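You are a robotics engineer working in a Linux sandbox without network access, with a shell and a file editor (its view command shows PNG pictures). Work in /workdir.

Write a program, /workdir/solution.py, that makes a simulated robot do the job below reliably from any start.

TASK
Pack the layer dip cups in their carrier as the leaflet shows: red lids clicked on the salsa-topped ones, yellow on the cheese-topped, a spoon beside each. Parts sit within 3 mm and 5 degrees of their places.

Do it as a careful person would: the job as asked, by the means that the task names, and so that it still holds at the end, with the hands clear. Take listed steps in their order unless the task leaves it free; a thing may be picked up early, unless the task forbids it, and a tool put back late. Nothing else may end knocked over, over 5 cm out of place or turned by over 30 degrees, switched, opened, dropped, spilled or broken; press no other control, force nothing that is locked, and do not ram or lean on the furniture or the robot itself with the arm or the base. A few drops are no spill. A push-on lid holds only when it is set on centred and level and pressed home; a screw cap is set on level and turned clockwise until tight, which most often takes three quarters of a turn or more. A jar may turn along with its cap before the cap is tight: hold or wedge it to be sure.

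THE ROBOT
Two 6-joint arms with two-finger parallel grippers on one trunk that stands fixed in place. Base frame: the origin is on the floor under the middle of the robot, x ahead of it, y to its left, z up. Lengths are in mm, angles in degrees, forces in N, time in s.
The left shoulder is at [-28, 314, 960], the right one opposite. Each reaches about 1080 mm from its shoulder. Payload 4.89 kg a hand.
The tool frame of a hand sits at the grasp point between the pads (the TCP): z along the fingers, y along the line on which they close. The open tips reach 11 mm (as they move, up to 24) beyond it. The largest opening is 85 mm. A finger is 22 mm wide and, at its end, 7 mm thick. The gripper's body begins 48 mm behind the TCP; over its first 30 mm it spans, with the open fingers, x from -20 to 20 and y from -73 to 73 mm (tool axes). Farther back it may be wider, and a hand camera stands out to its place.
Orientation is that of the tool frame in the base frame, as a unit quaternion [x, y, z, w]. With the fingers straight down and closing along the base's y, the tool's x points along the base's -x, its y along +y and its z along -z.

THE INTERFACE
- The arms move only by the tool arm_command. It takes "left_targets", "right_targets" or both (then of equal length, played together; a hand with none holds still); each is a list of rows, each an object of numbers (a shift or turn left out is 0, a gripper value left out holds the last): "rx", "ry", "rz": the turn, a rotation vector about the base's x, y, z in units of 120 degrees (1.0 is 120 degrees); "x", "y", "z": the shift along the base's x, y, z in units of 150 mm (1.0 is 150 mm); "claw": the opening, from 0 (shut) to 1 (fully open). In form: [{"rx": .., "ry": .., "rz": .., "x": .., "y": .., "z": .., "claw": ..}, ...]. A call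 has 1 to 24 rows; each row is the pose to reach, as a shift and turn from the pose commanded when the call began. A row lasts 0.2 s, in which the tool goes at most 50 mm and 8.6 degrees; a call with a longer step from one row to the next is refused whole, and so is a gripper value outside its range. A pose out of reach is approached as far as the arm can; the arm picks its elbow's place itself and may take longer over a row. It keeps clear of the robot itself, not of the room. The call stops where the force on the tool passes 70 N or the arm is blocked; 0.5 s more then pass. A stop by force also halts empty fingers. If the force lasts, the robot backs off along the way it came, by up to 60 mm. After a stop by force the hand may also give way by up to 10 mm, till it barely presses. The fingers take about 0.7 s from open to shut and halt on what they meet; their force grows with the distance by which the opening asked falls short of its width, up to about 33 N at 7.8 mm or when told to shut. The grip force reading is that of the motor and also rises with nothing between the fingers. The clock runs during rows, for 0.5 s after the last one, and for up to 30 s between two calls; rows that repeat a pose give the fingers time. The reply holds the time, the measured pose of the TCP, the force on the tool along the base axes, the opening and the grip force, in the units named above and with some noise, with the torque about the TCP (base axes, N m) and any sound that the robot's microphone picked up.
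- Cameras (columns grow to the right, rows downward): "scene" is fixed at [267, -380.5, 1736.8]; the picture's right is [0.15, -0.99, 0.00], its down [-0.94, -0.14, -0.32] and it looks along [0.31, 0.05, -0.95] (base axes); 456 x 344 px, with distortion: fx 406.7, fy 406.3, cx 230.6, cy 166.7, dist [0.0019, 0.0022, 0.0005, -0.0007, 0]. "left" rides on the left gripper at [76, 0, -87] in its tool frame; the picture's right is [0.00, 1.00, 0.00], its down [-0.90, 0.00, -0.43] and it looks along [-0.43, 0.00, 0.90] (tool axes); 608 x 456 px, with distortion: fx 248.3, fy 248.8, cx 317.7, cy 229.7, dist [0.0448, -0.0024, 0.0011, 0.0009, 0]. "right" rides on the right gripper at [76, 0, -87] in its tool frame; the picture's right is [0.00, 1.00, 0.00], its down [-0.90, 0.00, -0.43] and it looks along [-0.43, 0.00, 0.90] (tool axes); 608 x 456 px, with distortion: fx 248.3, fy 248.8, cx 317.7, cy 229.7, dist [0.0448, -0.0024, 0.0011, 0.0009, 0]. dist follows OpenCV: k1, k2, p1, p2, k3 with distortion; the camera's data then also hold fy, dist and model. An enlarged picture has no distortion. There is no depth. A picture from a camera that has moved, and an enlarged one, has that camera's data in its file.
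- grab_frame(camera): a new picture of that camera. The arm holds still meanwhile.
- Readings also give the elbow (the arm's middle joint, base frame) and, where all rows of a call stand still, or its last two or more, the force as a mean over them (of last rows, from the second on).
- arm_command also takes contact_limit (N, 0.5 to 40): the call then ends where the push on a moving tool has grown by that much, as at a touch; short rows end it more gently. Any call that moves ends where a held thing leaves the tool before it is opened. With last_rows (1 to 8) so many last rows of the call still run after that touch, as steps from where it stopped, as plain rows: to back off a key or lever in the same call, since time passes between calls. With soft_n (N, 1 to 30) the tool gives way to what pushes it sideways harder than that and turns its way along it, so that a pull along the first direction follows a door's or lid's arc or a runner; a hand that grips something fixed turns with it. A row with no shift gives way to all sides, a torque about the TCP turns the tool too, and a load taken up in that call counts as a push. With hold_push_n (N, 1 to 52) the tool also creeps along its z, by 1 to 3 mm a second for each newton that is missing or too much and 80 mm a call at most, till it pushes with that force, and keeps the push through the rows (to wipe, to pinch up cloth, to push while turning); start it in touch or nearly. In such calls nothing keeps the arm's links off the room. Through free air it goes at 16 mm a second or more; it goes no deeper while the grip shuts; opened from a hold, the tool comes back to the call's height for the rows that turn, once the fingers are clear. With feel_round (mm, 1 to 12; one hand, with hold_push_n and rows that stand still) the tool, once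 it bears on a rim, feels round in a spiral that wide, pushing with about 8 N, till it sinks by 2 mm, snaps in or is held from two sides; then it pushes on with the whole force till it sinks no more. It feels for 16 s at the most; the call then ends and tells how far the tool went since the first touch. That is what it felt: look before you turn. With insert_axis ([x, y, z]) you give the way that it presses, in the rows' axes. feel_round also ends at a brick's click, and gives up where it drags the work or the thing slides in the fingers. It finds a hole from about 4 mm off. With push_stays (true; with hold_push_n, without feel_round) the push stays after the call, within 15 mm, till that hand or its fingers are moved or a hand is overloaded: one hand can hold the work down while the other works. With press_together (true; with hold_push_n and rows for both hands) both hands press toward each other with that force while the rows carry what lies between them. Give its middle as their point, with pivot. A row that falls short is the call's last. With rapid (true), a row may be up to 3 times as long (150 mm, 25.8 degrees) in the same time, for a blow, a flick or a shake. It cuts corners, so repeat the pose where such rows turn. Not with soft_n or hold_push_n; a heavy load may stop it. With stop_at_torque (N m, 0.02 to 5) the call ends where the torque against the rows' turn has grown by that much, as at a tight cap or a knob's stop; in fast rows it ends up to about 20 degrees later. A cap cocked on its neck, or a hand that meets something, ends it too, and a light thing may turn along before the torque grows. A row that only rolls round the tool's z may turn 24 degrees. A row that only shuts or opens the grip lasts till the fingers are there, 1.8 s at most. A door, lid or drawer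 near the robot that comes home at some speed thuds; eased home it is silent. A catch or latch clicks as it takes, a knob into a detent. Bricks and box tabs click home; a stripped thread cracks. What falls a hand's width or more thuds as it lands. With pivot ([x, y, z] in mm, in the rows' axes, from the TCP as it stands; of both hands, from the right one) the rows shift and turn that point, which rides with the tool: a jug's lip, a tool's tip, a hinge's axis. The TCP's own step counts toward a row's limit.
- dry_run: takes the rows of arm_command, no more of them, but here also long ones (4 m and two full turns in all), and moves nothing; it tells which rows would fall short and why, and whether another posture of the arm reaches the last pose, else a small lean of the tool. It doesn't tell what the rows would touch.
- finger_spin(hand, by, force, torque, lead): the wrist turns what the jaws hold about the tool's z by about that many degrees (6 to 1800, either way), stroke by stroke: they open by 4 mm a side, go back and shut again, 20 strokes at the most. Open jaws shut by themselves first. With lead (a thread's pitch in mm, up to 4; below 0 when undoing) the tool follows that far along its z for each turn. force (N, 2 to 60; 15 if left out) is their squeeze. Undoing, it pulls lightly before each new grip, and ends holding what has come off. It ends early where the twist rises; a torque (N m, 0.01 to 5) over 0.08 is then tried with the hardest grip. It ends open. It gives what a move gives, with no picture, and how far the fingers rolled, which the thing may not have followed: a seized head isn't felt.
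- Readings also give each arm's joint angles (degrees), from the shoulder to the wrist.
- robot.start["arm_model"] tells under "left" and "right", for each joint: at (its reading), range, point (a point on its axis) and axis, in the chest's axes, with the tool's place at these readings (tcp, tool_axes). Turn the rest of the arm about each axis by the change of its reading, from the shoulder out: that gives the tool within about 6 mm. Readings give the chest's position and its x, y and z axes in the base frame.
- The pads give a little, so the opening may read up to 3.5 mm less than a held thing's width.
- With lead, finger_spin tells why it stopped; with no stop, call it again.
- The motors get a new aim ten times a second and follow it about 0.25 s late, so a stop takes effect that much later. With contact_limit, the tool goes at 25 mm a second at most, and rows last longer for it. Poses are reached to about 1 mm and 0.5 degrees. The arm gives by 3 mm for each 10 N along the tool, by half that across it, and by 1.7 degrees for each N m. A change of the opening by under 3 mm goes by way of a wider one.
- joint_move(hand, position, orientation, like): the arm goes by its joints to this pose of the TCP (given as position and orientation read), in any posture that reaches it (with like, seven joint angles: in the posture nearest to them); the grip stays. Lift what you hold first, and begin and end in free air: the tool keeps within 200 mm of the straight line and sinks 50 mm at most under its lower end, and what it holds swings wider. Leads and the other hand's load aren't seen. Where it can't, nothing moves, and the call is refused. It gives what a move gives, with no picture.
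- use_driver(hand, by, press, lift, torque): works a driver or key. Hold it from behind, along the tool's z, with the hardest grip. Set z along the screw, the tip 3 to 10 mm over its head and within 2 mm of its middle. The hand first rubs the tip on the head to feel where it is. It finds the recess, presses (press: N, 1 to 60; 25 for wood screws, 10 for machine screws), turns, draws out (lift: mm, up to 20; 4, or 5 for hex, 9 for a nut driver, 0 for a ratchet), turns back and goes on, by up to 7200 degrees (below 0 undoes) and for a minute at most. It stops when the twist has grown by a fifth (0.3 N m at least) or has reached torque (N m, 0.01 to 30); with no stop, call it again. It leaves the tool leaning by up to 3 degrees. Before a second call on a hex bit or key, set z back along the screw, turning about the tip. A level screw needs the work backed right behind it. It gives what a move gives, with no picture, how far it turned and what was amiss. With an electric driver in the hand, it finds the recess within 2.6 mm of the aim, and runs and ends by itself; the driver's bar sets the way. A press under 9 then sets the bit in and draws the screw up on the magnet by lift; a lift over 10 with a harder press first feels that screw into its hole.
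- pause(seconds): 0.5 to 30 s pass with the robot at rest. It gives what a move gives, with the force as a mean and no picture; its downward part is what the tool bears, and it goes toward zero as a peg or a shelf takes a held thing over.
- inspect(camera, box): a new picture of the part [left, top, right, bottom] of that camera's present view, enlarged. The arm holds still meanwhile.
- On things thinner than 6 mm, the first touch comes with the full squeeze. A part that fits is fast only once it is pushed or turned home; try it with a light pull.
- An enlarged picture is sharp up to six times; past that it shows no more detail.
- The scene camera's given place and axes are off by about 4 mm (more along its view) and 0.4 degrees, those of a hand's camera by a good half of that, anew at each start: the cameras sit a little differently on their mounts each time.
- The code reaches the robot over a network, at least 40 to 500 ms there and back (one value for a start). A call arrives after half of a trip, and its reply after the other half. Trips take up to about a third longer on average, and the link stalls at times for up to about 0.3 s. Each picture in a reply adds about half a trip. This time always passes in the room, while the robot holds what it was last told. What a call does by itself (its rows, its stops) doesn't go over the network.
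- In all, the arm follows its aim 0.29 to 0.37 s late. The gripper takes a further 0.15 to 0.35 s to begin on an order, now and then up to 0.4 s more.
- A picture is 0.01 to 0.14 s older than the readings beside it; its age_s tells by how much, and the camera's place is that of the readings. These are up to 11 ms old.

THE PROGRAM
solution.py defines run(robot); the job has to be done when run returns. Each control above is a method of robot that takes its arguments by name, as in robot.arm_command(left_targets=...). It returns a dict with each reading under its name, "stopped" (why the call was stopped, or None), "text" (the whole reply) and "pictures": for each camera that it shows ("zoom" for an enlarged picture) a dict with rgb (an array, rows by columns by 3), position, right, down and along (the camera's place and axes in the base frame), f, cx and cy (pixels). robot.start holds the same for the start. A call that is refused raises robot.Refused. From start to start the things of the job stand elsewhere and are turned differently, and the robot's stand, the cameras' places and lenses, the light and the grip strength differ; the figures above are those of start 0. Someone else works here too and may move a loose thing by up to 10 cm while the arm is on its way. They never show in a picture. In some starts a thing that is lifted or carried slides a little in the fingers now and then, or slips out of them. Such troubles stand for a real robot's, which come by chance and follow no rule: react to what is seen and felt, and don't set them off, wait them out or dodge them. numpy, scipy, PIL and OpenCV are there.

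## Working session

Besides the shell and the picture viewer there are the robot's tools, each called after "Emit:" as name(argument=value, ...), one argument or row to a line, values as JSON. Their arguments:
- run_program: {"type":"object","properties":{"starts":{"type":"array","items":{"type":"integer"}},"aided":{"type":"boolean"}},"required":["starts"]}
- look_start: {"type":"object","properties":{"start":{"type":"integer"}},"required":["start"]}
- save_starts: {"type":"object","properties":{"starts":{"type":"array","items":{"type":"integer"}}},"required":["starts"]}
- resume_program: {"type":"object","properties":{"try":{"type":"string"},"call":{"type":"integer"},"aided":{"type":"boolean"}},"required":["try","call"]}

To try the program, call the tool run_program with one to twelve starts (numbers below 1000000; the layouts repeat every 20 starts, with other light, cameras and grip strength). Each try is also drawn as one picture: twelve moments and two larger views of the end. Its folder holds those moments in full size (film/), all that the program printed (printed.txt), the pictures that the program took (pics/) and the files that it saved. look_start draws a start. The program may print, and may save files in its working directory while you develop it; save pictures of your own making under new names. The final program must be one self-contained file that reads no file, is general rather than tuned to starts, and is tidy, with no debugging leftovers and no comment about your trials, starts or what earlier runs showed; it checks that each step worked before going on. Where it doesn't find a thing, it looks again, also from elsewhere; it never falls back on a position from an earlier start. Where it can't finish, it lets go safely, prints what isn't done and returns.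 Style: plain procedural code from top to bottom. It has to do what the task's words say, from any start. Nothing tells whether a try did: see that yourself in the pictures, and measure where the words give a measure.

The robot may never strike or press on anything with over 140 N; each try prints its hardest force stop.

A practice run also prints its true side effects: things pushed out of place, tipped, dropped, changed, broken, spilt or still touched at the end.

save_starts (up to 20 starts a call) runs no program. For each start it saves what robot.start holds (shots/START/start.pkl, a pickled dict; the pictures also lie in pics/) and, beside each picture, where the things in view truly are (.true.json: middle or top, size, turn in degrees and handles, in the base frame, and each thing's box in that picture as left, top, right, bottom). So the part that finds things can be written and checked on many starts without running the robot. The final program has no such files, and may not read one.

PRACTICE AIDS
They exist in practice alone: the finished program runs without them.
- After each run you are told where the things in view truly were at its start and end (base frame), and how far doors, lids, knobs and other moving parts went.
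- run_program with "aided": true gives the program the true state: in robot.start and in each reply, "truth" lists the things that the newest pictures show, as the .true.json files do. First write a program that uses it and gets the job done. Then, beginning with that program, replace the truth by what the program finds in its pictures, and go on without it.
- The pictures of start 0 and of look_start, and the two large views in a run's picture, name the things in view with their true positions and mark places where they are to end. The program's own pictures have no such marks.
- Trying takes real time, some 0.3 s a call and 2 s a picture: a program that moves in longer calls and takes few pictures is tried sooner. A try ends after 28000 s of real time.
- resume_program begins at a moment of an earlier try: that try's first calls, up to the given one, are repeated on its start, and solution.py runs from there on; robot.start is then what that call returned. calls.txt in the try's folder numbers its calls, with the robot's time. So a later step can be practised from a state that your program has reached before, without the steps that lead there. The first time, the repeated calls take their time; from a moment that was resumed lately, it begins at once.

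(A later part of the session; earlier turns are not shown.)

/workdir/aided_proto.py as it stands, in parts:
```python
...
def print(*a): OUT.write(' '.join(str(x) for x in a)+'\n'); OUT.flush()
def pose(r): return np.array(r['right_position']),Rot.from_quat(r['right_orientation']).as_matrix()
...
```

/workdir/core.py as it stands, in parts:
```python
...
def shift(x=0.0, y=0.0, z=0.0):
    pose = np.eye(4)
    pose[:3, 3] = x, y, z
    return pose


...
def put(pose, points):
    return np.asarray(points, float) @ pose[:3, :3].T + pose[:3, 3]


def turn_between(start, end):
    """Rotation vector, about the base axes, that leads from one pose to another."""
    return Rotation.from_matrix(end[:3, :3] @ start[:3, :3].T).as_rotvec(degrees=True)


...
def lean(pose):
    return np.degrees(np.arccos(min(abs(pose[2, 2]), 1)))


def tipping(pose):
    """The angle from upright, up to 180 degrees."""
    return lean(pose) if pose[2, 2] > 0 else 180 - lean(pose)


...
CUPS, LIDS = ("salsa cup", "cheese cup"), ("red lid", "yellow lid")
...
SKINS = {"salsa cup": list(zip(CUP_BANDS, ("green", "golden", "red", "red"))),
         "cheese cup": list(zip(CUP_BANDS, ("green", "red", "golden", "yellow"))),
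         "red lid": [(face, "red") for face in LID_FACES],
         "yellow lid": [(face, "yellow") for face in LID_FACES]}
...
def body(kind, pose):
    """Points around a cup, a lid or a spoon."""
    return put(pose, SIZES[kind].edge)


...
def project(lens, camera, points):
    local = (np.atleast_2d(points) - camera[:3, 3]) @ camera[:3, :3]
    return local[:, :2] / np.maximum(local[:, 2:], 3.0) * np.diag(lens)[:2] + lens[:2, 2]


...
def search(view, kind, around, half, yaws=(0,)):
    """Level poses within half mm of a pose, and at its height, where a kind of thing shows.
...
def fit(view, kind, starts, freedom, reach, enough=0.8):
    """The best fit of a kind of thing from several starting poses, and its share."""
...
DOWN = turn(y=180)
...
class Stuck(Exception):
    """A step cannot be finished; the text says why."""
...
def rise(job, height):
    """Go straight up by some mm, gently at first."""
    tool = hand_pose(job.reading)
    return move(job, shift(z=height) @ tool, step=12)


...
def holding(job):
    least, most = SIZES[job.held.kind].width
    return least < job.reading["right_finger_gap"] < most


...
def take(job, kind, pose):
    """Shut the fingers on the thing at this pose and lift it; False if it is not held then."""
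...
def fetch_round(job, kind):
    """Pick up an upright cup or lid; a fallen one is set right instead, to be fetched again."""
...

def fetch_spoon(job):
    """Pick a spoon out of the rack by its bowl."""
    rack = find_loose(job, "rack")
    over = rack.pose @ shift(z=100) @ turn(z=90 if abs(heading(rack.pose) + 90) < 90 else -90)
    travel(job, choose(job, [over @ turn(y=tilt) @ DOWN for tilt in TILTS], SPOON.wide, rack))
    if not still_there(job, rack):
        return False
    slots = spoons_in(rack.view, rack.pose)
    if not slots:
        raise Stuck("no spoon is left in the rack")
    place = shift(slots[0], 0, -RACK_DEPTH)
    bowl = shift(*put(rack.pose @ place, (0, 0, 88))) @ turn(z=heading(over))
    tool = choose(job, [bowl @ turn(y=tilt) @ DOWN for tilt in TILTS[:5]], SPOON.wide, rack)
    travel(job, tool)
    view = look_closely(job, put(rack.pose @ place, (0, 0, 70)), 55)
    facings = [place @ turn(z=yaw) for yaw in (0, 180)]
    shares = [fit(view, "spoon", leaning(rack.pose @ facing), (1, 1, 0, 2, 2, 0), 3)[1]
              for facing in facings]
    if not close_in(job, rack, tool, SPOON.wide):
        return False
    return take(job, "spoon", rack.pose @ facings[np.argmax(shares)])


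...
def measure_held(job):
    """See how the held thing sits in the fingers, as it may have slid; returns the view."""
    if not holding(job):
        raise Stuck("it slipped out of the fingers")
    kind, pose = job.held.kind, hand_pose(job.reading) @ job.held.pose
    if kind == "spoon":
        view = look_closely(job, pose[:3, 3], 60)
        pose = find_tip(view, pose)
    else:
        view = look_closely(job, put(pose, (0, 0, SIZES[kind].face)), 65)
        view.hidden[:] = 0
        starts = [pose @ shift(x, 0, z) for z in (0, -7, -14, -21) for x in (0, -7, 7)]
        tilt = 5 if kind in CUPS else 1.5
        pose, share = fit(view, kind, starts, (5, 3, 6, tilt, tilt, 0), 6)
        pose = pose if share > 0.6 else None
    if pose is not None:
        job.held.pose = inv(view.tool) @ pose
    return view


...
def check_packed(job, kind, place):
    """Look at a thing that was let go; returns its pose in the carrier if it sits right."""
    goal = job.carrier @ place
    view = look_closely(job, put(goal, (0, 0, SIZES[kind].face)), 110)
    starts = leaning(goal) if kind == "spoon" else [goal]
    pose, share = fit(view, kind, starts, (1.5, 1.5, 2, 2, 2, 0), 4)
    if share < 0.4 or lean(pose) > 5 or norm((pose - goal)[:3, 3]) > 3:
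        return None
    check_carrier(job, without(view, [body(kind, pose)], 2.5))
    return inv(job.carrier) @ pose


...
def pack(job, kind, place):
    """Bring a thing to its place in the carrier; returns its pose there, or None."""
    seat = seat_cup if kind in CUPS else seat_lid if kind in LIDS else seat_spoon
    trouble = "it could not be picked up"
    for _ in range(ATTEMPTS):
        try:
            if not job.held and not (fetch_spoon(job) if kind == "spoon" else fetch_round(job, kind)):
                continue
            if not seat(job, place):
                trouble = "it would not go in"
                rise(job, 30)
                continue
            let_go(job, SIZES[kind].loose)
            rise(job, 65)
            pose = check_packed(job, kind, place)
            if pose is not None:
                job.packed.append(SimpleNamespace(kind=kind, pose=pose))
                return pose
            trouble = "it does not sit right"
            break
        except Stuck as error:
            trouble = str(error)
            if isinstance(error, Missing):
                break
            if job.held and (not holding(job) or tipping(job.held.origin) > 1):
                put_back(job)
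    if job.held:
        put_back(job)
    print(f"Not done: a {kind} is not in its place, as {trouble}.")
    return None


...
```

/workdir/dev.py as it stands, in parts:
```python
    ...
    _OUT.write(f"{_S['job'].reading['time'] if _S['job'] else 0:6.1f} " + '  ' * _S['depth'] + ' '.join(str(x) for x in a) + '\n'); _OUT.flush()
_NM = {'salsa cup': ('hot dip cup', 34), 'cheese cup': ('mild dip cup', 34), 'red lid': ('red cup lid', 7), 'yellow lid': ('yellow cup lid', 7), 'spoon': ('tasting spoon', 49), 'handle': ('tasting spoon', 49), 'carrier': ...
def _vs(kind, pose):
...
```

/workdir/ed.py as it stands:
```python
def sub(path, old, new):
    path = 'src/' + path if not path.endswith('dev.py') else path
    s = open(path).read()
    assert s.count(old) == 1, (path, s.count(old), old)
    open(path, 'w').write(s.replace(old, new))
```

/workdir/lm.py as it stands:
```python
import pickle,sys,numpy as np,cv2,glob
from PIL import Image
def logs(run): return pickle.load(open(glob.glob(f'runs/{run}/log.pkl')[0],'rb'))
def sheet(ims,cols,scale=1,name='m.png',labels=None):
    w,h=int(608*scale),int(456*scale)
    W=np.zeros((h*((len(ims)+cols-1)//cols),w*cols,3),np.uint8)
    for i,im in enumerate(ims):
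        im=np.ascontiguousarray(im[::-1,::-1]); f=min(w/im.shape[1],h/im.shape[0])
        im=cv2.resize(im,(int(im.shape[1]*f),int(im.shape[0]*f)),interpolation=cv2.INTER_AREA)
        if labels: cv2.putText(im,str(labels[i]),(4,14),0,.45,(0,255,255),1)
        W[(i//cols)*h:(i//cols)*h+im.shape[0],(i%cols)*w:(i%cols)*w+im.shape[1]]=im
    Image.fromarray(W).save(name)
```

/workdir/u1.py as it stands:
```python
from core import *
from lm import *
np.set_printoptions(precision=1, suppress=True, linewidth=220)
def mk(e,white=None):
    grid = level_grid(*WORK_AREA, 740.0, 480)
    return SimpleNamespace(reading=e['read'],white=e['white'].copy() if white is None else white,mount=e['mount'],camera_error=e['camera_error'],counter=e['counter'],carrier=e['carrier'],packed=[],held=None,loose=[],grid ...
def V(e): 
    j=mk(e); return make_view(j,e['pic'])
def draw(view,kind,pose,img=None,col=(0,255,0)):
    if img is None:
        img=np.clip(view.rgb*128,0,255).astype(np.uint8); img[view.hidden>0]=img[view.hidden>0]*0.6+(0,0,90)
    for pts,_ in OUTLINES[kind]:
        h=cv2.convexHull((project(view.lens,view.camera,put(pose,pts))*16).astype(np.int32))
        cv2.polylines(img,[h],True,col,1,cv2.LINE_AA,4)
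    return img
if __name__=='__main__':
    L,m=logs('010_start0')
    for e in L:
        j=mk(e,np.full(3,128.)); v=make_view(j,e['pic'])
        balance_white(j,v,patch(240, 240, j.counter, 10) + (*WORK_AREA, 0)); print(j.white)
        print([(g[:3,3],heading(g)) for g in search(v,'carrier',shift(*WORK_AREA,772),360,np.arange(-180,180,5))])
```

View /workdir/m.png

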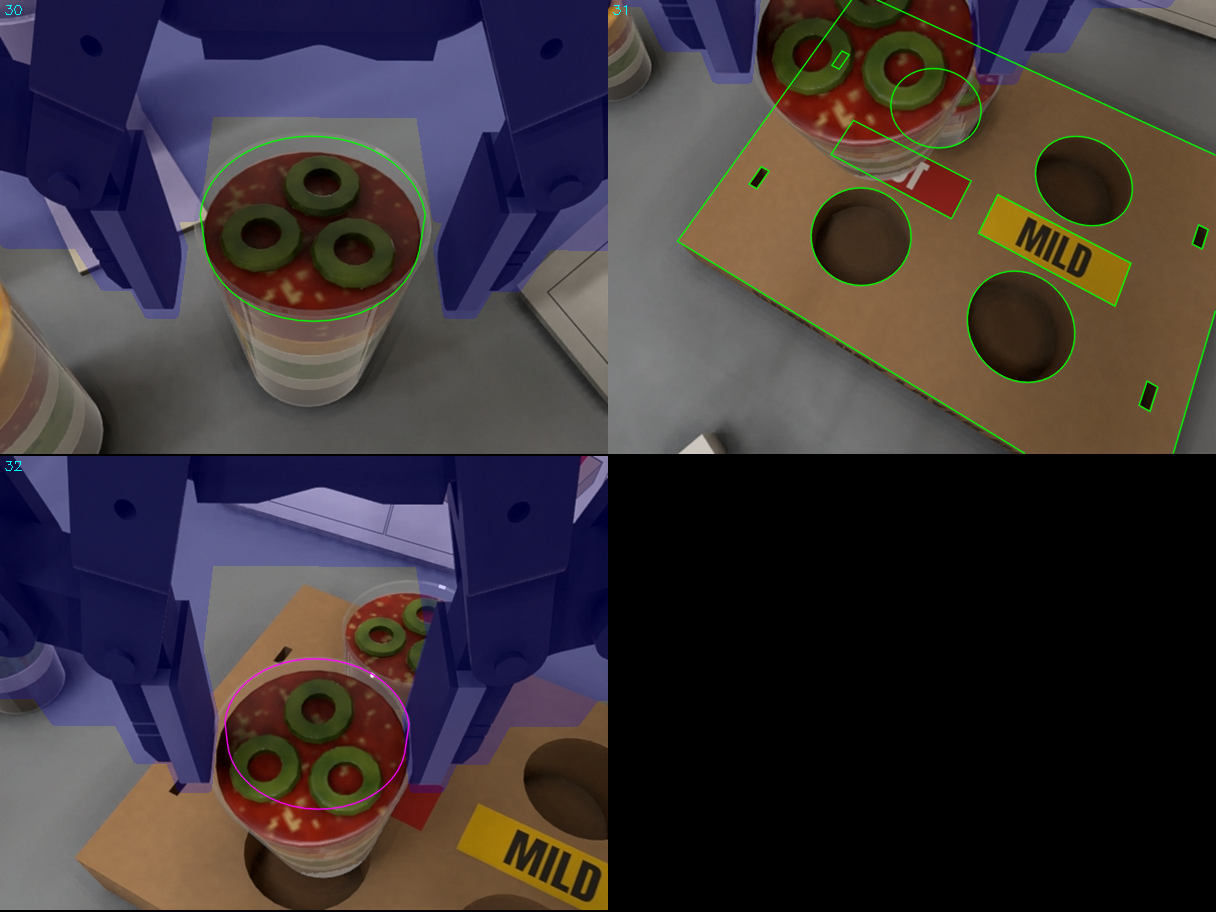

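```bash
cd /workdir && ls runs | tr '\n' ' ' | cut -c1-1500; echo; python - <<'E'
import glob,re
for d in sorted(glob.glob('runs/01[1-5]*')):
    try: L=open(d+'/out.txt').read().split('\n')
    except: continue
    kind='';prev=None
    for i,l in enumerate(L):
        b=l[6:].strip()
        if b.startswith('pack '): kind=b[5:15]; seen=0
        if b.startswith('held') and 'truetilt' in b and 'spoon' not in kind:
            v=[float(x) for x in re.search(r'held \[(.*?)\]',b)[1].split()]
            er=[float(x) for x in re.search(r'err \[(.*?)\]',b)[1].split()]
            tt=float(re.search(r'truetilt (\S+)',b)[1])
            if (max(map(abs,er))>1.5 or tt>2 or ('cup' in kind and abs(v[2]-59)>4) ) and not seen:
                print(d[5:],kind,b[:130], re.search(r'share \S+',L[i-1])[0] if 'share' in L[i-1] else ''); seen=1
E
```

```text
002_start10 003_start0 004_start0 005_start0 006_start0 007_start0 007_start15 007_start9 008_start1 008_start13 008_start16 008_start17 008_start18 008_start19 008_start2 008_start4 008_start7 008_start8 009_start19 010_start0 011_start0 012_start1 012_start13 012_start15 012_start19 012_start2 012_start7 012_start8 012_start9 013_start10 013_start11 013_start12 013_start14 013_start16 013_start17 013_start18 013_start3 013_start4 013_start5 013_start6 013_start7 014_start20 014_start21 014_start22 014_start23 014_start24 014_start25 014_start26 014_start27 014_start28 014_start29 014_start30 014_start31 015_start15 015_start21 015_start23 015_start29 015_start3 

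013_start12 salsa cup  held [ 0.1 -0.1 59.4] [ 0.6 -0.3 -0.1] gap 50.6 err [ 0.1  0.6 -2.9] truetilt 0 pic25 share 0.88
013_start12 salsa cup  held [-0.1  0.4 60.6] [ 0.4 -0.1  0.1] gap 50.8 err [ 0.   0.6 -1.8] truetilt 0 pic30 share 0.89
013_start12 cheese cup held [ 0.2  1.  59. ] [-0.2  0.1 -0. ] gap 49.9 err [ 0.   0.4 -2.4] truetilt 0 pic35 share 0.87
013_start12 cheese cup held [ 0.   3.3 60.4] [-2.1  0.6  0.4] gap 50.6 err [ 0.   0.6 -2.9] truetilt 3 pic40 share 0.88
013_start12 red lid <[ held [-5.   0.7 24.8] [  0.1 -24.4   0.3] gap 57.5 err [-1.4 -0.5 -3. ] truetilt 0 pic45 share 0.82
013_start12 red lid <[ held [-8.   0.5 24.9] [  0.8 -24.5   0.4] gap 57.3 err [-0.9 -0.4 -2.4] truetilt 1 pic50 share 0.80
013_start12 yellow lid held [-2.8  0.8 24. ] [ -0.3 -11.9  -0.5] gap 57.1 err [-0.4  0.5 -2.3] truetilt 0 pic55 share 0.90
013_start12 yellow lid held [-9.4  0.9 22.7] [ -0.6 -33.9  -0.3] gap 58.0 err [-1.9 -0.7 -2.6] truetilt 2 pic60 share 0.87
013_start17 salsa cup  held [ 0.6 -1.7 58.8] [ 2.2  0.5 -0.4] gap 50.0 err [ 0.3  1.9 -0.2] truetilt 3 pic30 share 0.88
013_start17 cheese cup held [ 0.4  0.6 59.7] [0.3 0.4 0.2] gap 49.9 err [ 0.7  1.6 -0.6] truetilt 0 pic35 share 0.86
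013_start17 cheese cup held [ 0.6  0.7 59. ] [ 0.1  0.5 -0.1] gap 50.1 err [-0.4  1.6  0.1] truetilt 0 pic43 share 0.88
013_start17 red lid <[ held [-2.7  0.8 24.2] [  0.2 -11.7  -0. ] gap 57.6 err [-0.   1.8 -0. ] truetilt 0 pic48 share 0.91
013_start17 red lid <[ held [-3.5  0.8 24.6] [ -0.  -11.8   0.5] gap 57.7 err [-0.1  1.8 -1.2] truetilt 0 pic53 share 0.83
014_start21 cheese cup held [-0.3  2.9 60.7] [-2.7  1.3  0. ] gap 50.2 err [-0.7 -0.6 -0.1] truetilt 4 pic46 share 0.88
014_start21 red lid <[ held [-8.3 -0.1 25.7] [ -0.4 -25.8  -0.3] gap 57.1 err [ 0.7 -0.5  0.5] truetilt 4 pic90 share 0.76
014_start23 salsa cup  held [ 0.8  3.  56.9] [-2.7 -2.9  0.1] gap 50.0 err [-0.4 -0.9  0.7] truetilt 4 pic26 share 0.88
014_start27 salsa cup  held [12.9  2.4 57.6] [-2.4 12.   0.5] gap 50.7 err [ 0.3 -0.4 -0.6] truetilt 3 pic32 share 0.85
014_start31 cheese cup held [-0.1 -4.1 64.5] [ 3.1  0.1 -0. ] gap 49.8 err [ 0.6 -0.7 -1.1] truetilt 3 pic40 share 0.88
015_start23 salsa cup  held [-0.2 -3.1 60.5] [ 2.7 -0.1  0.3] gap 49.8 err [-0.5 -0.5  0.4] truetilt 3 pic26 share 0.86
015_start23 salsa cup  held [-0.5  0.  59.6] [-0.1  0.2 -0.1] gap 50.4 err [-5.5  1.4 25. ] truetilt 11 pic32 share 0.44
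```

```bash
cd /workdir && cat > w1.py <<'E'
from u1 import *
import time
L,m=logs('015_start23'); ims=[]
for i in (32,34,36,26):
    e=L[i]; v=V(e); v.hidden[:]=0
    kind='salsa cup'; pose=e['fits'][0][3][0]
    ts=[t for t in e['truth'] if t['name']=='hot dip cup']; c=put(pose,(0,0,34)); t=min(ts,key=lambda t:norm(c-t['centre']))
    t0=time.time()
    starts=[pose@shift(x,0,z) for z in (0,-7,-14,-21,-28) for x in (0,-7,7)]
    p,s=fit(v,kind,starts,(5,3,6,5,5,0),6)
    print(i,s,put(p,(0,0,34))-t['centre'],lean(p),t['tilt'],turn_between(DOWN,inv(v.tool)@p),time.time()-t0)
    p2,s=fit(v,kind,[p],(5,3,6,8,8,0),3)
    print(i,s,put(p2,(0,0,34))-t['centre'],lean(p2),t['tilt'],turn_between(DOWN,inv(v.tool)@p2))
    img=draw(v,kind,p); 
    h=cv2.convexHull((project(v.lens,v.camera,body(kind,p))*16).astype(np.int32)); cv2.polylines(img,[h],True,(255,255,0),1,cv2.LINE_AA,4)
    ims.append(img)
sheet(ims,2)
E
python w1.py
```

```text
32 0.515625 [ 2.6  3.1 -5.6] 0.06119823948862481 11 [-0.1  0.3 -0.2] 0.8475902080535889
32 0.5118110236220472 [ 3.2  3.2 -6.2] 0.20802376746858714 11 [-0.1  0.1 -0.2]
34 0.515625 [ 2.6  2.4 -4.5] 0.062030108789547095 11 [-0.1  0.3 -0.2] 0.6985273361206055
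34 0.5354330708661418 [ 3.3  2.5 -5.2] 0.25172149408310623 11 [-0.3  0.2 -0.2]
36 0.4921875 [ 2.2  3.  -4.9] 0.6595655902392528 11 [-0.7  0.4 -0.1] 0.6256275177001953
36 0.5354330708661418 [ 2.9  3.  -5.5] 0.48741188275627717 11 [-0.5  0.  -0.1]
26 0.8616352201257862 [-0.1 -0.4  0.2] 2.9017074159721687 3 [ 2.7 -0.1  0.3] 0.041701316833496094
26 0.8679245283018868 [-0.  -0.4  0.1] 3.0111646216342667 3 [ 2.9 -0.2  0.3]
```

View /workdir/m.png

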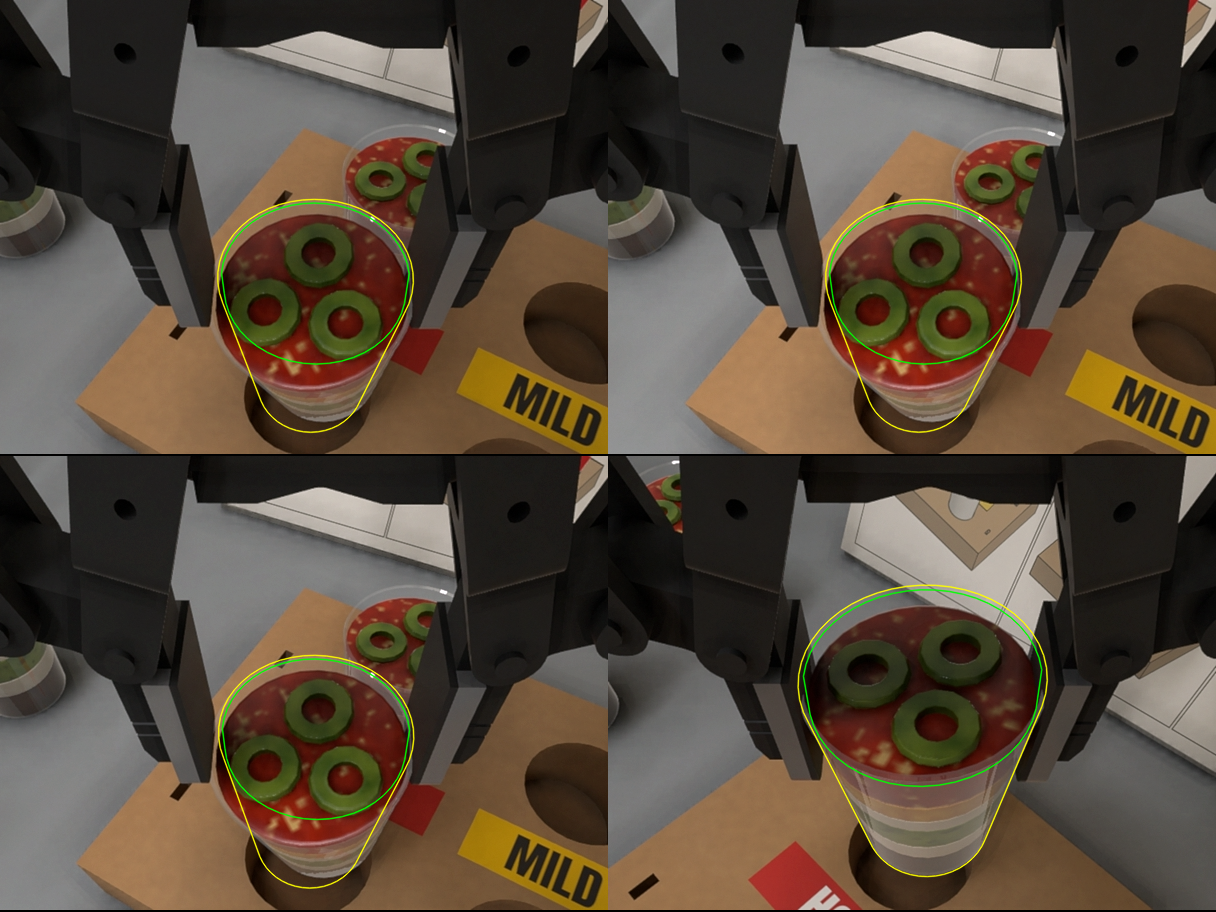

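```bash
cd /workdir && python - <<'E'
import glob,re,collections
S=collections.defaultdict(list)
for d in sorted(glob.glob('runs/01[3-5]*')):
    L=open(d+'/out.txt').read().split('\n')
    for i,l in enumerate(L):
        b=l[6:].strip()
        if b.startswith('pack '): kind=b[5:15].split('<')[0]
        if b.startswith('held') and 'spoon' not in kind and 'share' in L[i-1]:
            S[kind].append((float(re.search(r'share (\S+)',L[i-1])[1]),d[5:],b.split()[-1]))
for k,v in S.items(): print(k,len(v),[x for x in sorted(v) if x[1]!='015_start23'][:6])
S=collections.defaultdict(list)
for d in sorted(glob.glob('runs/01[3-5]*')):
    L=open(d+'/out.txt').read().split('\n')
    for i,l in enumerate(L):
        b=l[6:].strip()
        if b.startswith('check_packed'):
            kind=b[13:23].split('<')[0]
            S[kind].append((float(re.search(r'share (\S+)',L[i+1])[1]),d[5:],L[i+1].split()[-1]))
for k,v in S.items(): print('packed',k,len(v),sorted(v)[:5])
E
cat ed.py build.sh
```

```text
salsa cup  67 [(0.85, '014_start27', 'pic32'), (0.85, '014_start28', 'pic32'), (0.85, '014_start29', 'pic32'), (0.85, '015_start29', 'pic32'), (0.86, '013_start5', 'pic30'), (0.86, '013_start7', 'pic30')]
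cheese cup 57 [(0.85, '013_start5', 'pic35'), (0.85, '014_start20', 'pic38'), (0.86, '013_start17', 'pic35'), (0.86, '013_start18', 'pic35'), (0.86, '013_start18', 'pic40'), (0.86, '013_start5', 'pic40')]
red lid  56 [(0.76, '014_start21', 'pic90'), (0.78, '014_start20', 'pic56'), (0.79, '013_start10', 'pic54'), (0.8, '013_start12', 'pic50'), (0.8, '015_start21', 'pic56'), (0.8, '015_start29', 'pic50')]
yellow lid 55 [(0.78, '014_start22', 'pic108'), (0.79, '014_start23', 'pic68'), (0.79, '015_start15', 'pic68'), (0.8, '014_start25', 'pic71'), (0.8, '014_start29', 'pic75'), (0.8, '015_start29', 'pic68')]
packed salsa cup  57 [(0.87, '013_start5', 'pic26'), (0.89, '013_start12', 'pic26'), (0.89, '014_start31', 'pic33'), (0.89, '015_start23', 'pic27'), (0.9, '013_start12', 'pic31')]
packed cheese cup 56 [(0.7, '015_start3', 'pic39'), (0.85, '013_start10', 'pic45'), (0.86, '014_start22', 'pic45'), (0.87, '015_start21', 'pic39'), (0.89, '013_start10', 'pic40')]
packed red lid  56 [(0.92, '013_start17', 'pic54'), (0.94, '013_start10', 'pic55'), (0.94, '013_start12', 'pic51'), (0.94, '015_start3', 'pic57'), (0.95, '013_start11', 'pic51')]
packed yellow lid 55 [(0.91, '013_start18', 'pic61'), (0.92, '013_start14', 'pic61'), (0.92, '014_start26', 'pic69'), (0.94, '014_start27', 'pic72'), (0.94, '014_start29', 'pic76')]
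packed spoon  116 [(0.42, '015_start21', 'pic107'), (0.42, '015_start23', 'pic130'), (0.43, '013_start10', 'pic99'), (0.43, '014_start29', 'pic114'), (0.44, '013_start5', 'pic96')]
def sub(path, old, new):
    path = 'src/' + path if not path.endswith('dev.py') else path
    s = open(path).read()
    assert s.count(old) == 1, (path, s.count(old), old)
    open(path, 'w').write(s.replace(old, new))
cat src/[a-z]_*.py > core.py
if [ "$1" = final ]; then cp core.py solution.py; else (cat core.py; echo "_EXTRA = '$EXTRA'.split()"; cat dev.py) > solution.py; fi
```

```bash
cd /workdir && cat > w2.py <<'E'
from u1 import *
ims=[];lab=[]
for run,i in (('015_start21',107),('015_start23',130),('013_start10',99),('014_start29',114),('013_start5',96),('015_start3',39)):
    L,m=logs(run); e=L[i]; v=V(e)
    f=[f for f in e['fits'] if f[0]!='carrier'][0]
    ims.append(draw(v,f[0],f[1])); lab.append(f'{run} {f[2]:.2f}')
sheet(ims,3,.75,labels=lab)
E
python w2.py
```

```text
(no output)
```

View /workdir/m.png

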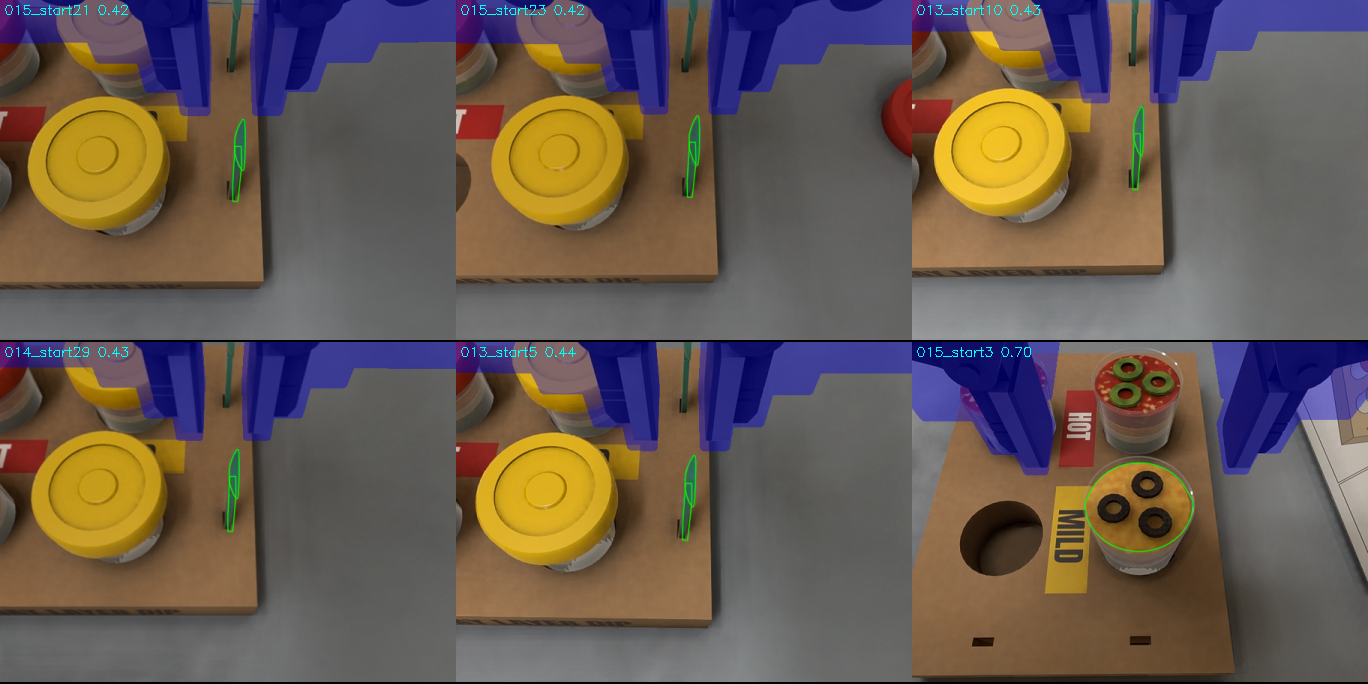

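```bash
cd /workdir && python - <<'E'
from ed import sub
sub('g_steps.py','''        pose, share = fit(view, kind, starts, (5, 3, 6, tilt, tilt, 0), 6)
        pose = pose if share > 0.6 else None
''','''        pose, share = fit(view, kind, starts, (5, 3, 6, tilt, tilt, 0), 6)
        if share < 0.6:
            raise Stuck("it has slid in the fingers")
''')
sub('g_steps.py','''    if share < 0.4 or lean(pose) > 5''','''    if share < (0.3 if kind == "spoon" else 0.5) or lean(pose) > 5''')
sub('g_steps.py','''            if not job.held and not (fetch_spoon(job) if kind == "spoon" else fetch_round(job, kind)):
                continue
            if not seat(job, place):
                trouble = "it would not go in"
                rise(job, 30)
                continue
''','''            if not (job.held or fetch(job, kind)):
                continue
            if not seat(job, place):
                rise(job, 30)
                raise Stuck("it would not go in")
''')
sub('g_steps.py','''            if job.held and (not holding(job) or tipping(job.held.origin) > 1):
''','''            if job.held and not (kind == "spoon" and holding(job)):
''')
sub('g_steps.py','''    seat = seat_cup if kind in CUPS''','''    fetch = fetch_round if kind in SKINS else fetch_spoon
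    seat = seat_cup if kind in CUPS''')
sub('g_steps.py','def fetch_spoon(job):','def fetch_spoon(job, kind):')
sub('g_steps.py','''    shares = [fit(view, "spoon", leaning''','''    shares = [fit(view, kind, leaning''')
sub('g_steps.py','''    return take(job, "spoon", rack''','''    return take(job, kind, rack''')
E
EXTRA=drop sh build.sh && python -c "import core" && awk 'length>100' core.py
```

```text
        found.append([a[seen] for a in (model, normals, pixels + normals * step[:, None], strength)])
    return [spots[index] for index in np.argsort(-room)[:8] if room[index] > min(50, room.max() - 1)]
    if share < (0.3 if kind == "spoon" else 0.5) or lean(pose) > 5 or norm((pose - goal)[:3, 3]) > 3:
```

Emit:
run_program(
  starts=[0,1,2,4],
  aided=true,
)

```text
start 0: the program ran to its end; ended at 1270 s after 732 calls; force stops 0; side effects: none; picture: runs/016_start0/film.png
truly, at the start (base frame, mm): cup carrier middle [685.0, -335.0, 756.0], turned -90.0 degrees; hot dip cup middle [754.0, -132.0, 774.0], turned -108.0 degrees; tasting spoon middle [487.0, -273.0, 793.0], turned -58.0 degrees; hot dip cup middle [485.0, -163.0, 774.0], turned -76.0 degrees; tasting spoon middle [507.0, -305.0, 793.0], turned -58.0 degrees; mild dip cup middle [665.0, -164.0, 774.0], turned 21.0 degrees; tasting spoon middle [527.0, -338.0, 793.0], turned -58.0 degrees; mild dip cup middle [574.0, -142.0, 774.0], turned 40.0 degrees; tasting spoon middle [547.0, -370.0, 793.0], turned -58.0 degrees; red cup lid middle [657.0, -536.0, 747.0], turned -175.0 degrees; red cup lid middle [541.0, -474.0, 747.0], turned -57.0 degrees; yellow cup lid middle [514.0, -575.0, 747.0], turned 103.0 degrees; yellow cup lid middle [760.0, -586.0, 747.0],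 turned -114.0 degrees; auger middle [665.0, -55.0, 839.0], turned -90.0 degrees; heat knob middle [505.0, -20.0, 749.0], turned -90.0 degrees; auger bearing middle [580.0, -40.0, 757.0], turned -90.0 degrees
truly, at the end (base frame, mm): cup carrier middle [685.0, -335.0, 756.0], turned -90.0 degrees; hot dip cup middle [754.0, -132.0, 774.0], turned -108.0 degrees; tasting spoon middle [724.0, -240.0, 793.0], turned -90.0 degrees; hot dip cup middle [466.0, -211.0, 763.0], turned -93.0 degrees; tasting spoon middle [645.0, -239.0, 793.0], turned -90.0 degrees; mild dip cup middle [725.0, -376.0, 778.0], turned 21.0 degrees; tasting spoon middle [724.0, -434.0, 793.0], turned -90.0 degrees; mild dip cup middle [561.0, -240.0, 763.0], turned -57.0 degrees; tasting spoon middle [647.0, -433.0, 793.0], turned -90.0 degrees; red cup lid middle [657.0, -536.0, 747.0], turned -175.0 degrees; red cup lid middle [541.0, -474.0, 747.0], turned -57.0 degrees; yellow cup lid middle [725.0, -376.0, 811.0], turned -16.0 degrees; yellow cup lid middle [760.0, -586.0, 747.0], turned -114.0 degrees; small fountain tier middle [501.0, 305.0, 755.0], turned -90.0 degrees; medium fountain tier middle [570.0, 417.0, 756.0], turned -90.0 degrees; auger middle [665.0, -55.0, 839.0], turned -90.0 degrees
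Not done: a salsa cup is not in its place, as dropped.
Not done: a salsa cup is not in its place, as it could not be picked up.
Not done: a cheese cup is not in its place, as it could not be picked up.
Not done: a red lid has no cup to go on.
Not done: a red lid has no cup to go on.
Not done: a yellow lid has no cup to go on.
CHECK BAD worst 258.2 tilt 2 [('hot dip cup', [466.0, -211.0, 763.0], 85), ('mild dip cup', [561.0, -240.0, 763.0], 85), ('hot dip cup', -40.0, 39.0), ('hot dip cup', -40.0, -39.0), ('mild dip cup', 40.0, -39.0), ('red cup lid', -40.0, 39.0), ('red cup lid', -40.0, -39.0), ('yellow cup lid', 40.0, -39.0)]

start 1: the program ran to its end; ended at 1269 s after 804 calls; force stops 0; side effects: dip lid2 on the floor; dip cup2 was dropped, not set down; dip cup0 was dropped, not set down; dip cup1 was dropped, not set down; picture: runs/016_start1/film.png
truly, at the start (base frame, mm): cup carrier middle [755.0, -301.0, 756.0], turned -90.0 degrees; hot dip cup middle [805.0, -99.0, 774.0], turned -99.0 degrees; tasting spoon middle [543.0, -201.0, 793.0], turned -87.0 degrees; hot dip cup middle [486.0, -19.0, 774.0], turned 4.0 degrees; tasting spoon middle [545.0, -239.0, 793.0], turned -87.0 degrees; mild dip cup middle [717.0, -130.0, 774.0], turned -20.0 degrees; tasting spoon middle [548.0, -277.0, 793.0], turned -87.0 degrees; mild dip cup middle [554.0, -93.0, 774.0], turned 5.0 degrees; tasting spoon middle [550.0, -315.0, 793.0], turned -87.0 degrees; red cup lid middle [634.0, -556.0, 747.0], turned 86.0 degrees; red cup lid middle [684.0, -475.0, 747.0], turned -104.0 degrees; yellow cup lid middle [571.0, -404.0, 747.0], turned -8.0 degrees; yellow cup lid middle [854.0, -546.0, 747.0], turned 123.0 degrees; auger middle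 [715.0, -5.0, 839.0], turned -90.0 degrees; heat knob middle [555.0, 30.0, 749.0], turned -90.0 degrees; auger bearing middle [630.0, 10.0, 757.0], turned -90.0 degrees
truly, at the end (base frame, mm): cup carrier middle [756.0, -304.0, 756.0], turned -90.0 degrees; hot dip cup middle [835.0, -148.0, 763.0], turned -140.0 degrees; tasting spoon middle [795.0, -208.0, 793.0], turned -90.0 degrees; hot dip cup middle [795.0, -265.0, 778.0], turned 76.0 degrees; tasting spoon middle [716.0, -208.0, 793.0], turned -90.0 degrees; mild dip cup middle [755.0, -150.0, 763.0], turned 26.0 degrees; tasting spoon middle [795.0, -402.0, 793.0], turned -90.0 degrees; mild dip cup middle [794.0, -344.0, 778.0], turned -74.0 degrees; tasting spoon middle [717.0, -402.0, 793.0], turned -90.0 degrees; red cup lid middle [631.0, -559.0, 747.0], turned 84.0 degrees; red cup lid middle [555.0, -95.0, 747.0], turned -17.0 degrees; yellow cup lid middle [146.0, -512.0, 7.0], turned 12.0 degrees; yellow cup lid middle [854.0, -546.0, 747.0], turned 123.0 degrees; small fountain tier middle [551.0, 355.0, 755.0], turned -90.0 degrees; thumb nut middle [565.0, 160.0, 751.0], turned -90.0 degrees
solution.py:510: RuntimeWarning: invalid value encountered in divide
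  return guesses[0], (agreeing / np.maximum(seen, 0.75 * area))[best[0]]
Not done: a salsa cup is not in its place, as dropped.
Not done: a cheese cup is not in its place, as it could not be picked up.
Not done: a red lid is not in its place, as dropped.
Not done: a red lid has no cup to go on.
Not done: a yellow lid is not in its place, as dropped.
Not done: a yellow lid has no cup to go on.
CHECK BAD worst 300.4 tilt 180 [('hot dip cup', [835.0, -148.0, 763.0], 85), ('mild dip cup', [755.0, -150.0, 763.0], 85), ('red cup lid', [555.0, -95.0, 747.0], 180), ('hot dip cup', -40.0, -39.0), ('mild dip cup', 40.0, -39.0), ('red cup lid', -40.0, 39.0), ('red cup lid', -40.0, -39.0), ('yellow cup lid', 40.0, 39.0), ('yellow cup lid', 40.0, -39.0)]

start 2: the program ran to its end; ended at 1522 s after 832 calls; force stops 0; side effects: none; picture: runs/016_start2/film.png
truly, at the start (base frame, mm): cup carrier middle [766.0, -367.0, 756.0], turned -88.0 degrees; hot dip cup middle [806.0, -131.0, 774.0], turned -110.0 degrees; tasting spoon middle [610.0, -244.0, 793.0], turned -94.0 degrees; hot dip cup middle [524.0, -172.0, 774.0], turned 24.0 degrees; tasting spoon middle [607.0, -281.0, 793.0], turned -94.0 degrees; mild dip cup middle [713.0, -168.0, 774.0], turned 6.0 degrees; tasting spoon middle [604.0, -319.0, 793.0], turned -94.0 degrees; mild dip cup middle [613.0, -149.0, 774.0], turned -101.0 degrees; tasting spoon middle [601.0, -357.0, 793.0], turned -94.0 degrees; red cup lid middle [718.0, -559.0, 747.0], turned 36.0 degrees; red cup lid middle [546.0, -435.0, 747.0], turned 133.0 degrees; yellow cup lid middle [592.0, -544.0, 747.0], turned -178.0 degrees; yellow cup lid middle [853.0, -573.0, 747.0], turned -135.0 degrees; auger middle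 [715.0, -55.0, 839.0], turned -90.0 degrees; heat knob middle [555.0, -20.0, 749.0], turned -90.0 degrees; thumb nut middle [565.0, 48.0, 751.0], turned -90.0 degrees
truly, at the end (base frame, mm): cup carrier middle [758.0, -372.0, 756.0], turned -92.0 degrees; hot dip cup middle [845.0, -59.0, 765.0], turned -35.0 degrees; tasting spoon middle [800.0, -277.0, 793.0], turned -92.0 degrees; hot dip cup middle [798.0, -333.0, 778.0], turned -29.0 degrees; tasting spoon middle [723.0, -275.0, 793.0], turned -92.0 degrees; mild dip cup middle [654.0, -142.0, 763.0], turned -51.0 degrees; tasting spoon middle [795.0, -472.0, 793.0], turned -91.0 degrees; mild dip cup middle [615.0, -89.0, 762.0], turned -118.0 degrees; tasting spoon middle [717.0, -470.0, 793.0], turned -92.0 degrees; red cup lid middle [718.0, -559.0, 747.0], turned 36.0 degrees; red cup lid middle [539.0, -105.0, 747.0], turned 126.0 degrees; yellow cup lid middle [592.0, -544.0, 747.0], turned -178.0 degrees; yellow cup lid middle [853.0, -573.0, 747.0], turned -135.0 degrees; small fountain tier middle [551.0, 305.0, 755.0], turned -90.0 degrees; medium fountain tier middle [620.0, 417.0, 756.0], turned -90.0 degrees; auger middle [715.0, -55.0, 839.0], turned -90.0 degrees
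solution.py:510: RuntimeWarning: invalid value encountered in divide
  return guesses[0], (agreeing / np.maximum(seen, 0.75 * area))[best[0]]
Not done: a salsa cup is not in its place, as dropped.
Not done: a cheese cup is not in its place, as dropped.
Not done: a cheese cup is not in its place, as dropped.
Not done: a red lid is not in its place, as dropped.
Not done: a red lid has no cup to go on.
Not done: a yellow lid has no cup to go on.
Not done: a yellow lid has no cup to go on.
CHECK BAD worst 306.4 tilt 85 [('hot dip cup', [845.0, -59.0, 765.0], 89), ('mild dip cup', [654.0, -142.0, 763.0], 85), ('mild dip cup', [615.0, -89.0, 762.0], 84), ('red cup lid', [539.0, -105.0, 747.0], 180), ('hot dip cup', -40.0, -39.0), ('mild dip cup', 40.0, 39.0), ('mild dip cup', 40.0, -39.0), ('red cup lid', -40.0, 39.0), ('red cup lid', -40.0, -39.0), ('yellow cup lid', 40.0, 39.0), ('yellow cup lid', 40.0, -39.0)]

start 4: the program ran to its end; ended at 1136 s after 677 calls; force stops 0; side effects: none; picture: runs/016_start4/film.png
truly, at the start (base frame, mm): cup carrier middle [645.0, -288.0, 756.0], turned -100.0 degrees; hot dip cup middle [711.0, -103.0, 774.0], turned -78.0 degrees; tasting spoon middle [417.0, -201.0, 793.0], turned -87.0 degrees; hot dip cup middle [436.0, -127.0, 774.0], turned -73.0 degrees; tasting spoon middle [419.0, -239.0, 793.0], turned -87.0 degrees; mild dip cup middle [635.0, -86.0, 774.0], turned 0.0 degrees; tasting spoon middle [421.0, -277.0, 793.0], turned -87.0 degrees; mild dip cup middle [519.0, -96.0, 774.0], turned 75.0 degrees; tasting spoon middle [424.0, -315.0, 793.0], turned -87.0 degrees; red cup lid middle [633.0, -466.0, 747.0], turned -87.0 degrees; red cup lid middle [527.0, -535.0, 747.0], turned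 22.0 degrees; yellow cup lid middle [475.0, -439.0, 747.0], turned 120.0 degrees; yellow cup lid middle [658.0, -560.0, 747.0], turned -63.0 degrees; auger middle [615.0, -5.0, 839.0], turned -90.0 degrees; auger bearing middle [530.0, 10.0, 757.0], turned -90.0 degrees; auger rest middle [615.0, -5.0, 754.0], turned -90.0 degrees
truly, at the end (base frame, mm): cup carrier middle [645.0, -288.0, 756.0], turned -100.0 degrees; hot dip cup middle [711.0, -103.0, 774.0], turned -78.0 degrees; tasting spoon middle [699.0, -199.0, 793.0], turned -100.0 degrees; hot dip cup middle [463.0, -79.0, 762.0], turned -45.0 degrees; tasting spoon middle [624.0, -185.0, 793.0], turned -100.0 degrees; mild dip cup middle [476.0, -241.0, 763.0], turned 90.0 degrees; tasting spoon middle [667.0, -392.0, 793.0], turned -100.0 degrees; mild dip cup middle [677.0, -335.0, 778.0], turned 85.0 degrees; tasting spoon middle [590.0, -378.0, 793.0], turned -99.0 degrees; red cup lid middle [633.0, -466.0, 747.0], turned -87.0 degrees; red cup lid middle [527.0, -535.0, 747.0], turned 22.0 degrees; yellow cup lid middle [677.0, -335.0, 811.0], turned 123.0 degrees; yellow cup lid middle [658.0, -560.0, 747.0], turned -63.0 degrees; small fountain tier middle [451.0, 355.0, 755.0], turned -90.0 degrees; medium fountain tier middle [520.0, 467.0, 756.0], turned -90.0 degrees; thumb nut middle [465.0, 160.0, 751.0], turned -90.0 degrees
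Not done: a salsa cup is not in its place, as dropped.
Not done: a salsa cup is not in its place, as it could not be picked up.
Not done: a cheese cup is not in its place, as dropped.
Not done: a red lid has no cup to go on.
Not done: a red lid has no cup to go on.
Not done: a yellow lid has no cup to go on.
CHECK BAD worst 233.9 tilt 2 [('hot dip cup', [463.0, -79.0, 762.0], 85), ('mild dip cup', [476.0, -241.0, 763.0], 85), ('hot dip cup', -40.0, 39.0), ('hot dip cup', -40.0, -39.0), ('mild dip cup', 40.0, -39.0), ('red cup lid', -40.0, 39.0), ('red cup lid', -40.0, -39.0), ('yellow cup lid', 40.0, -39.0)]
```

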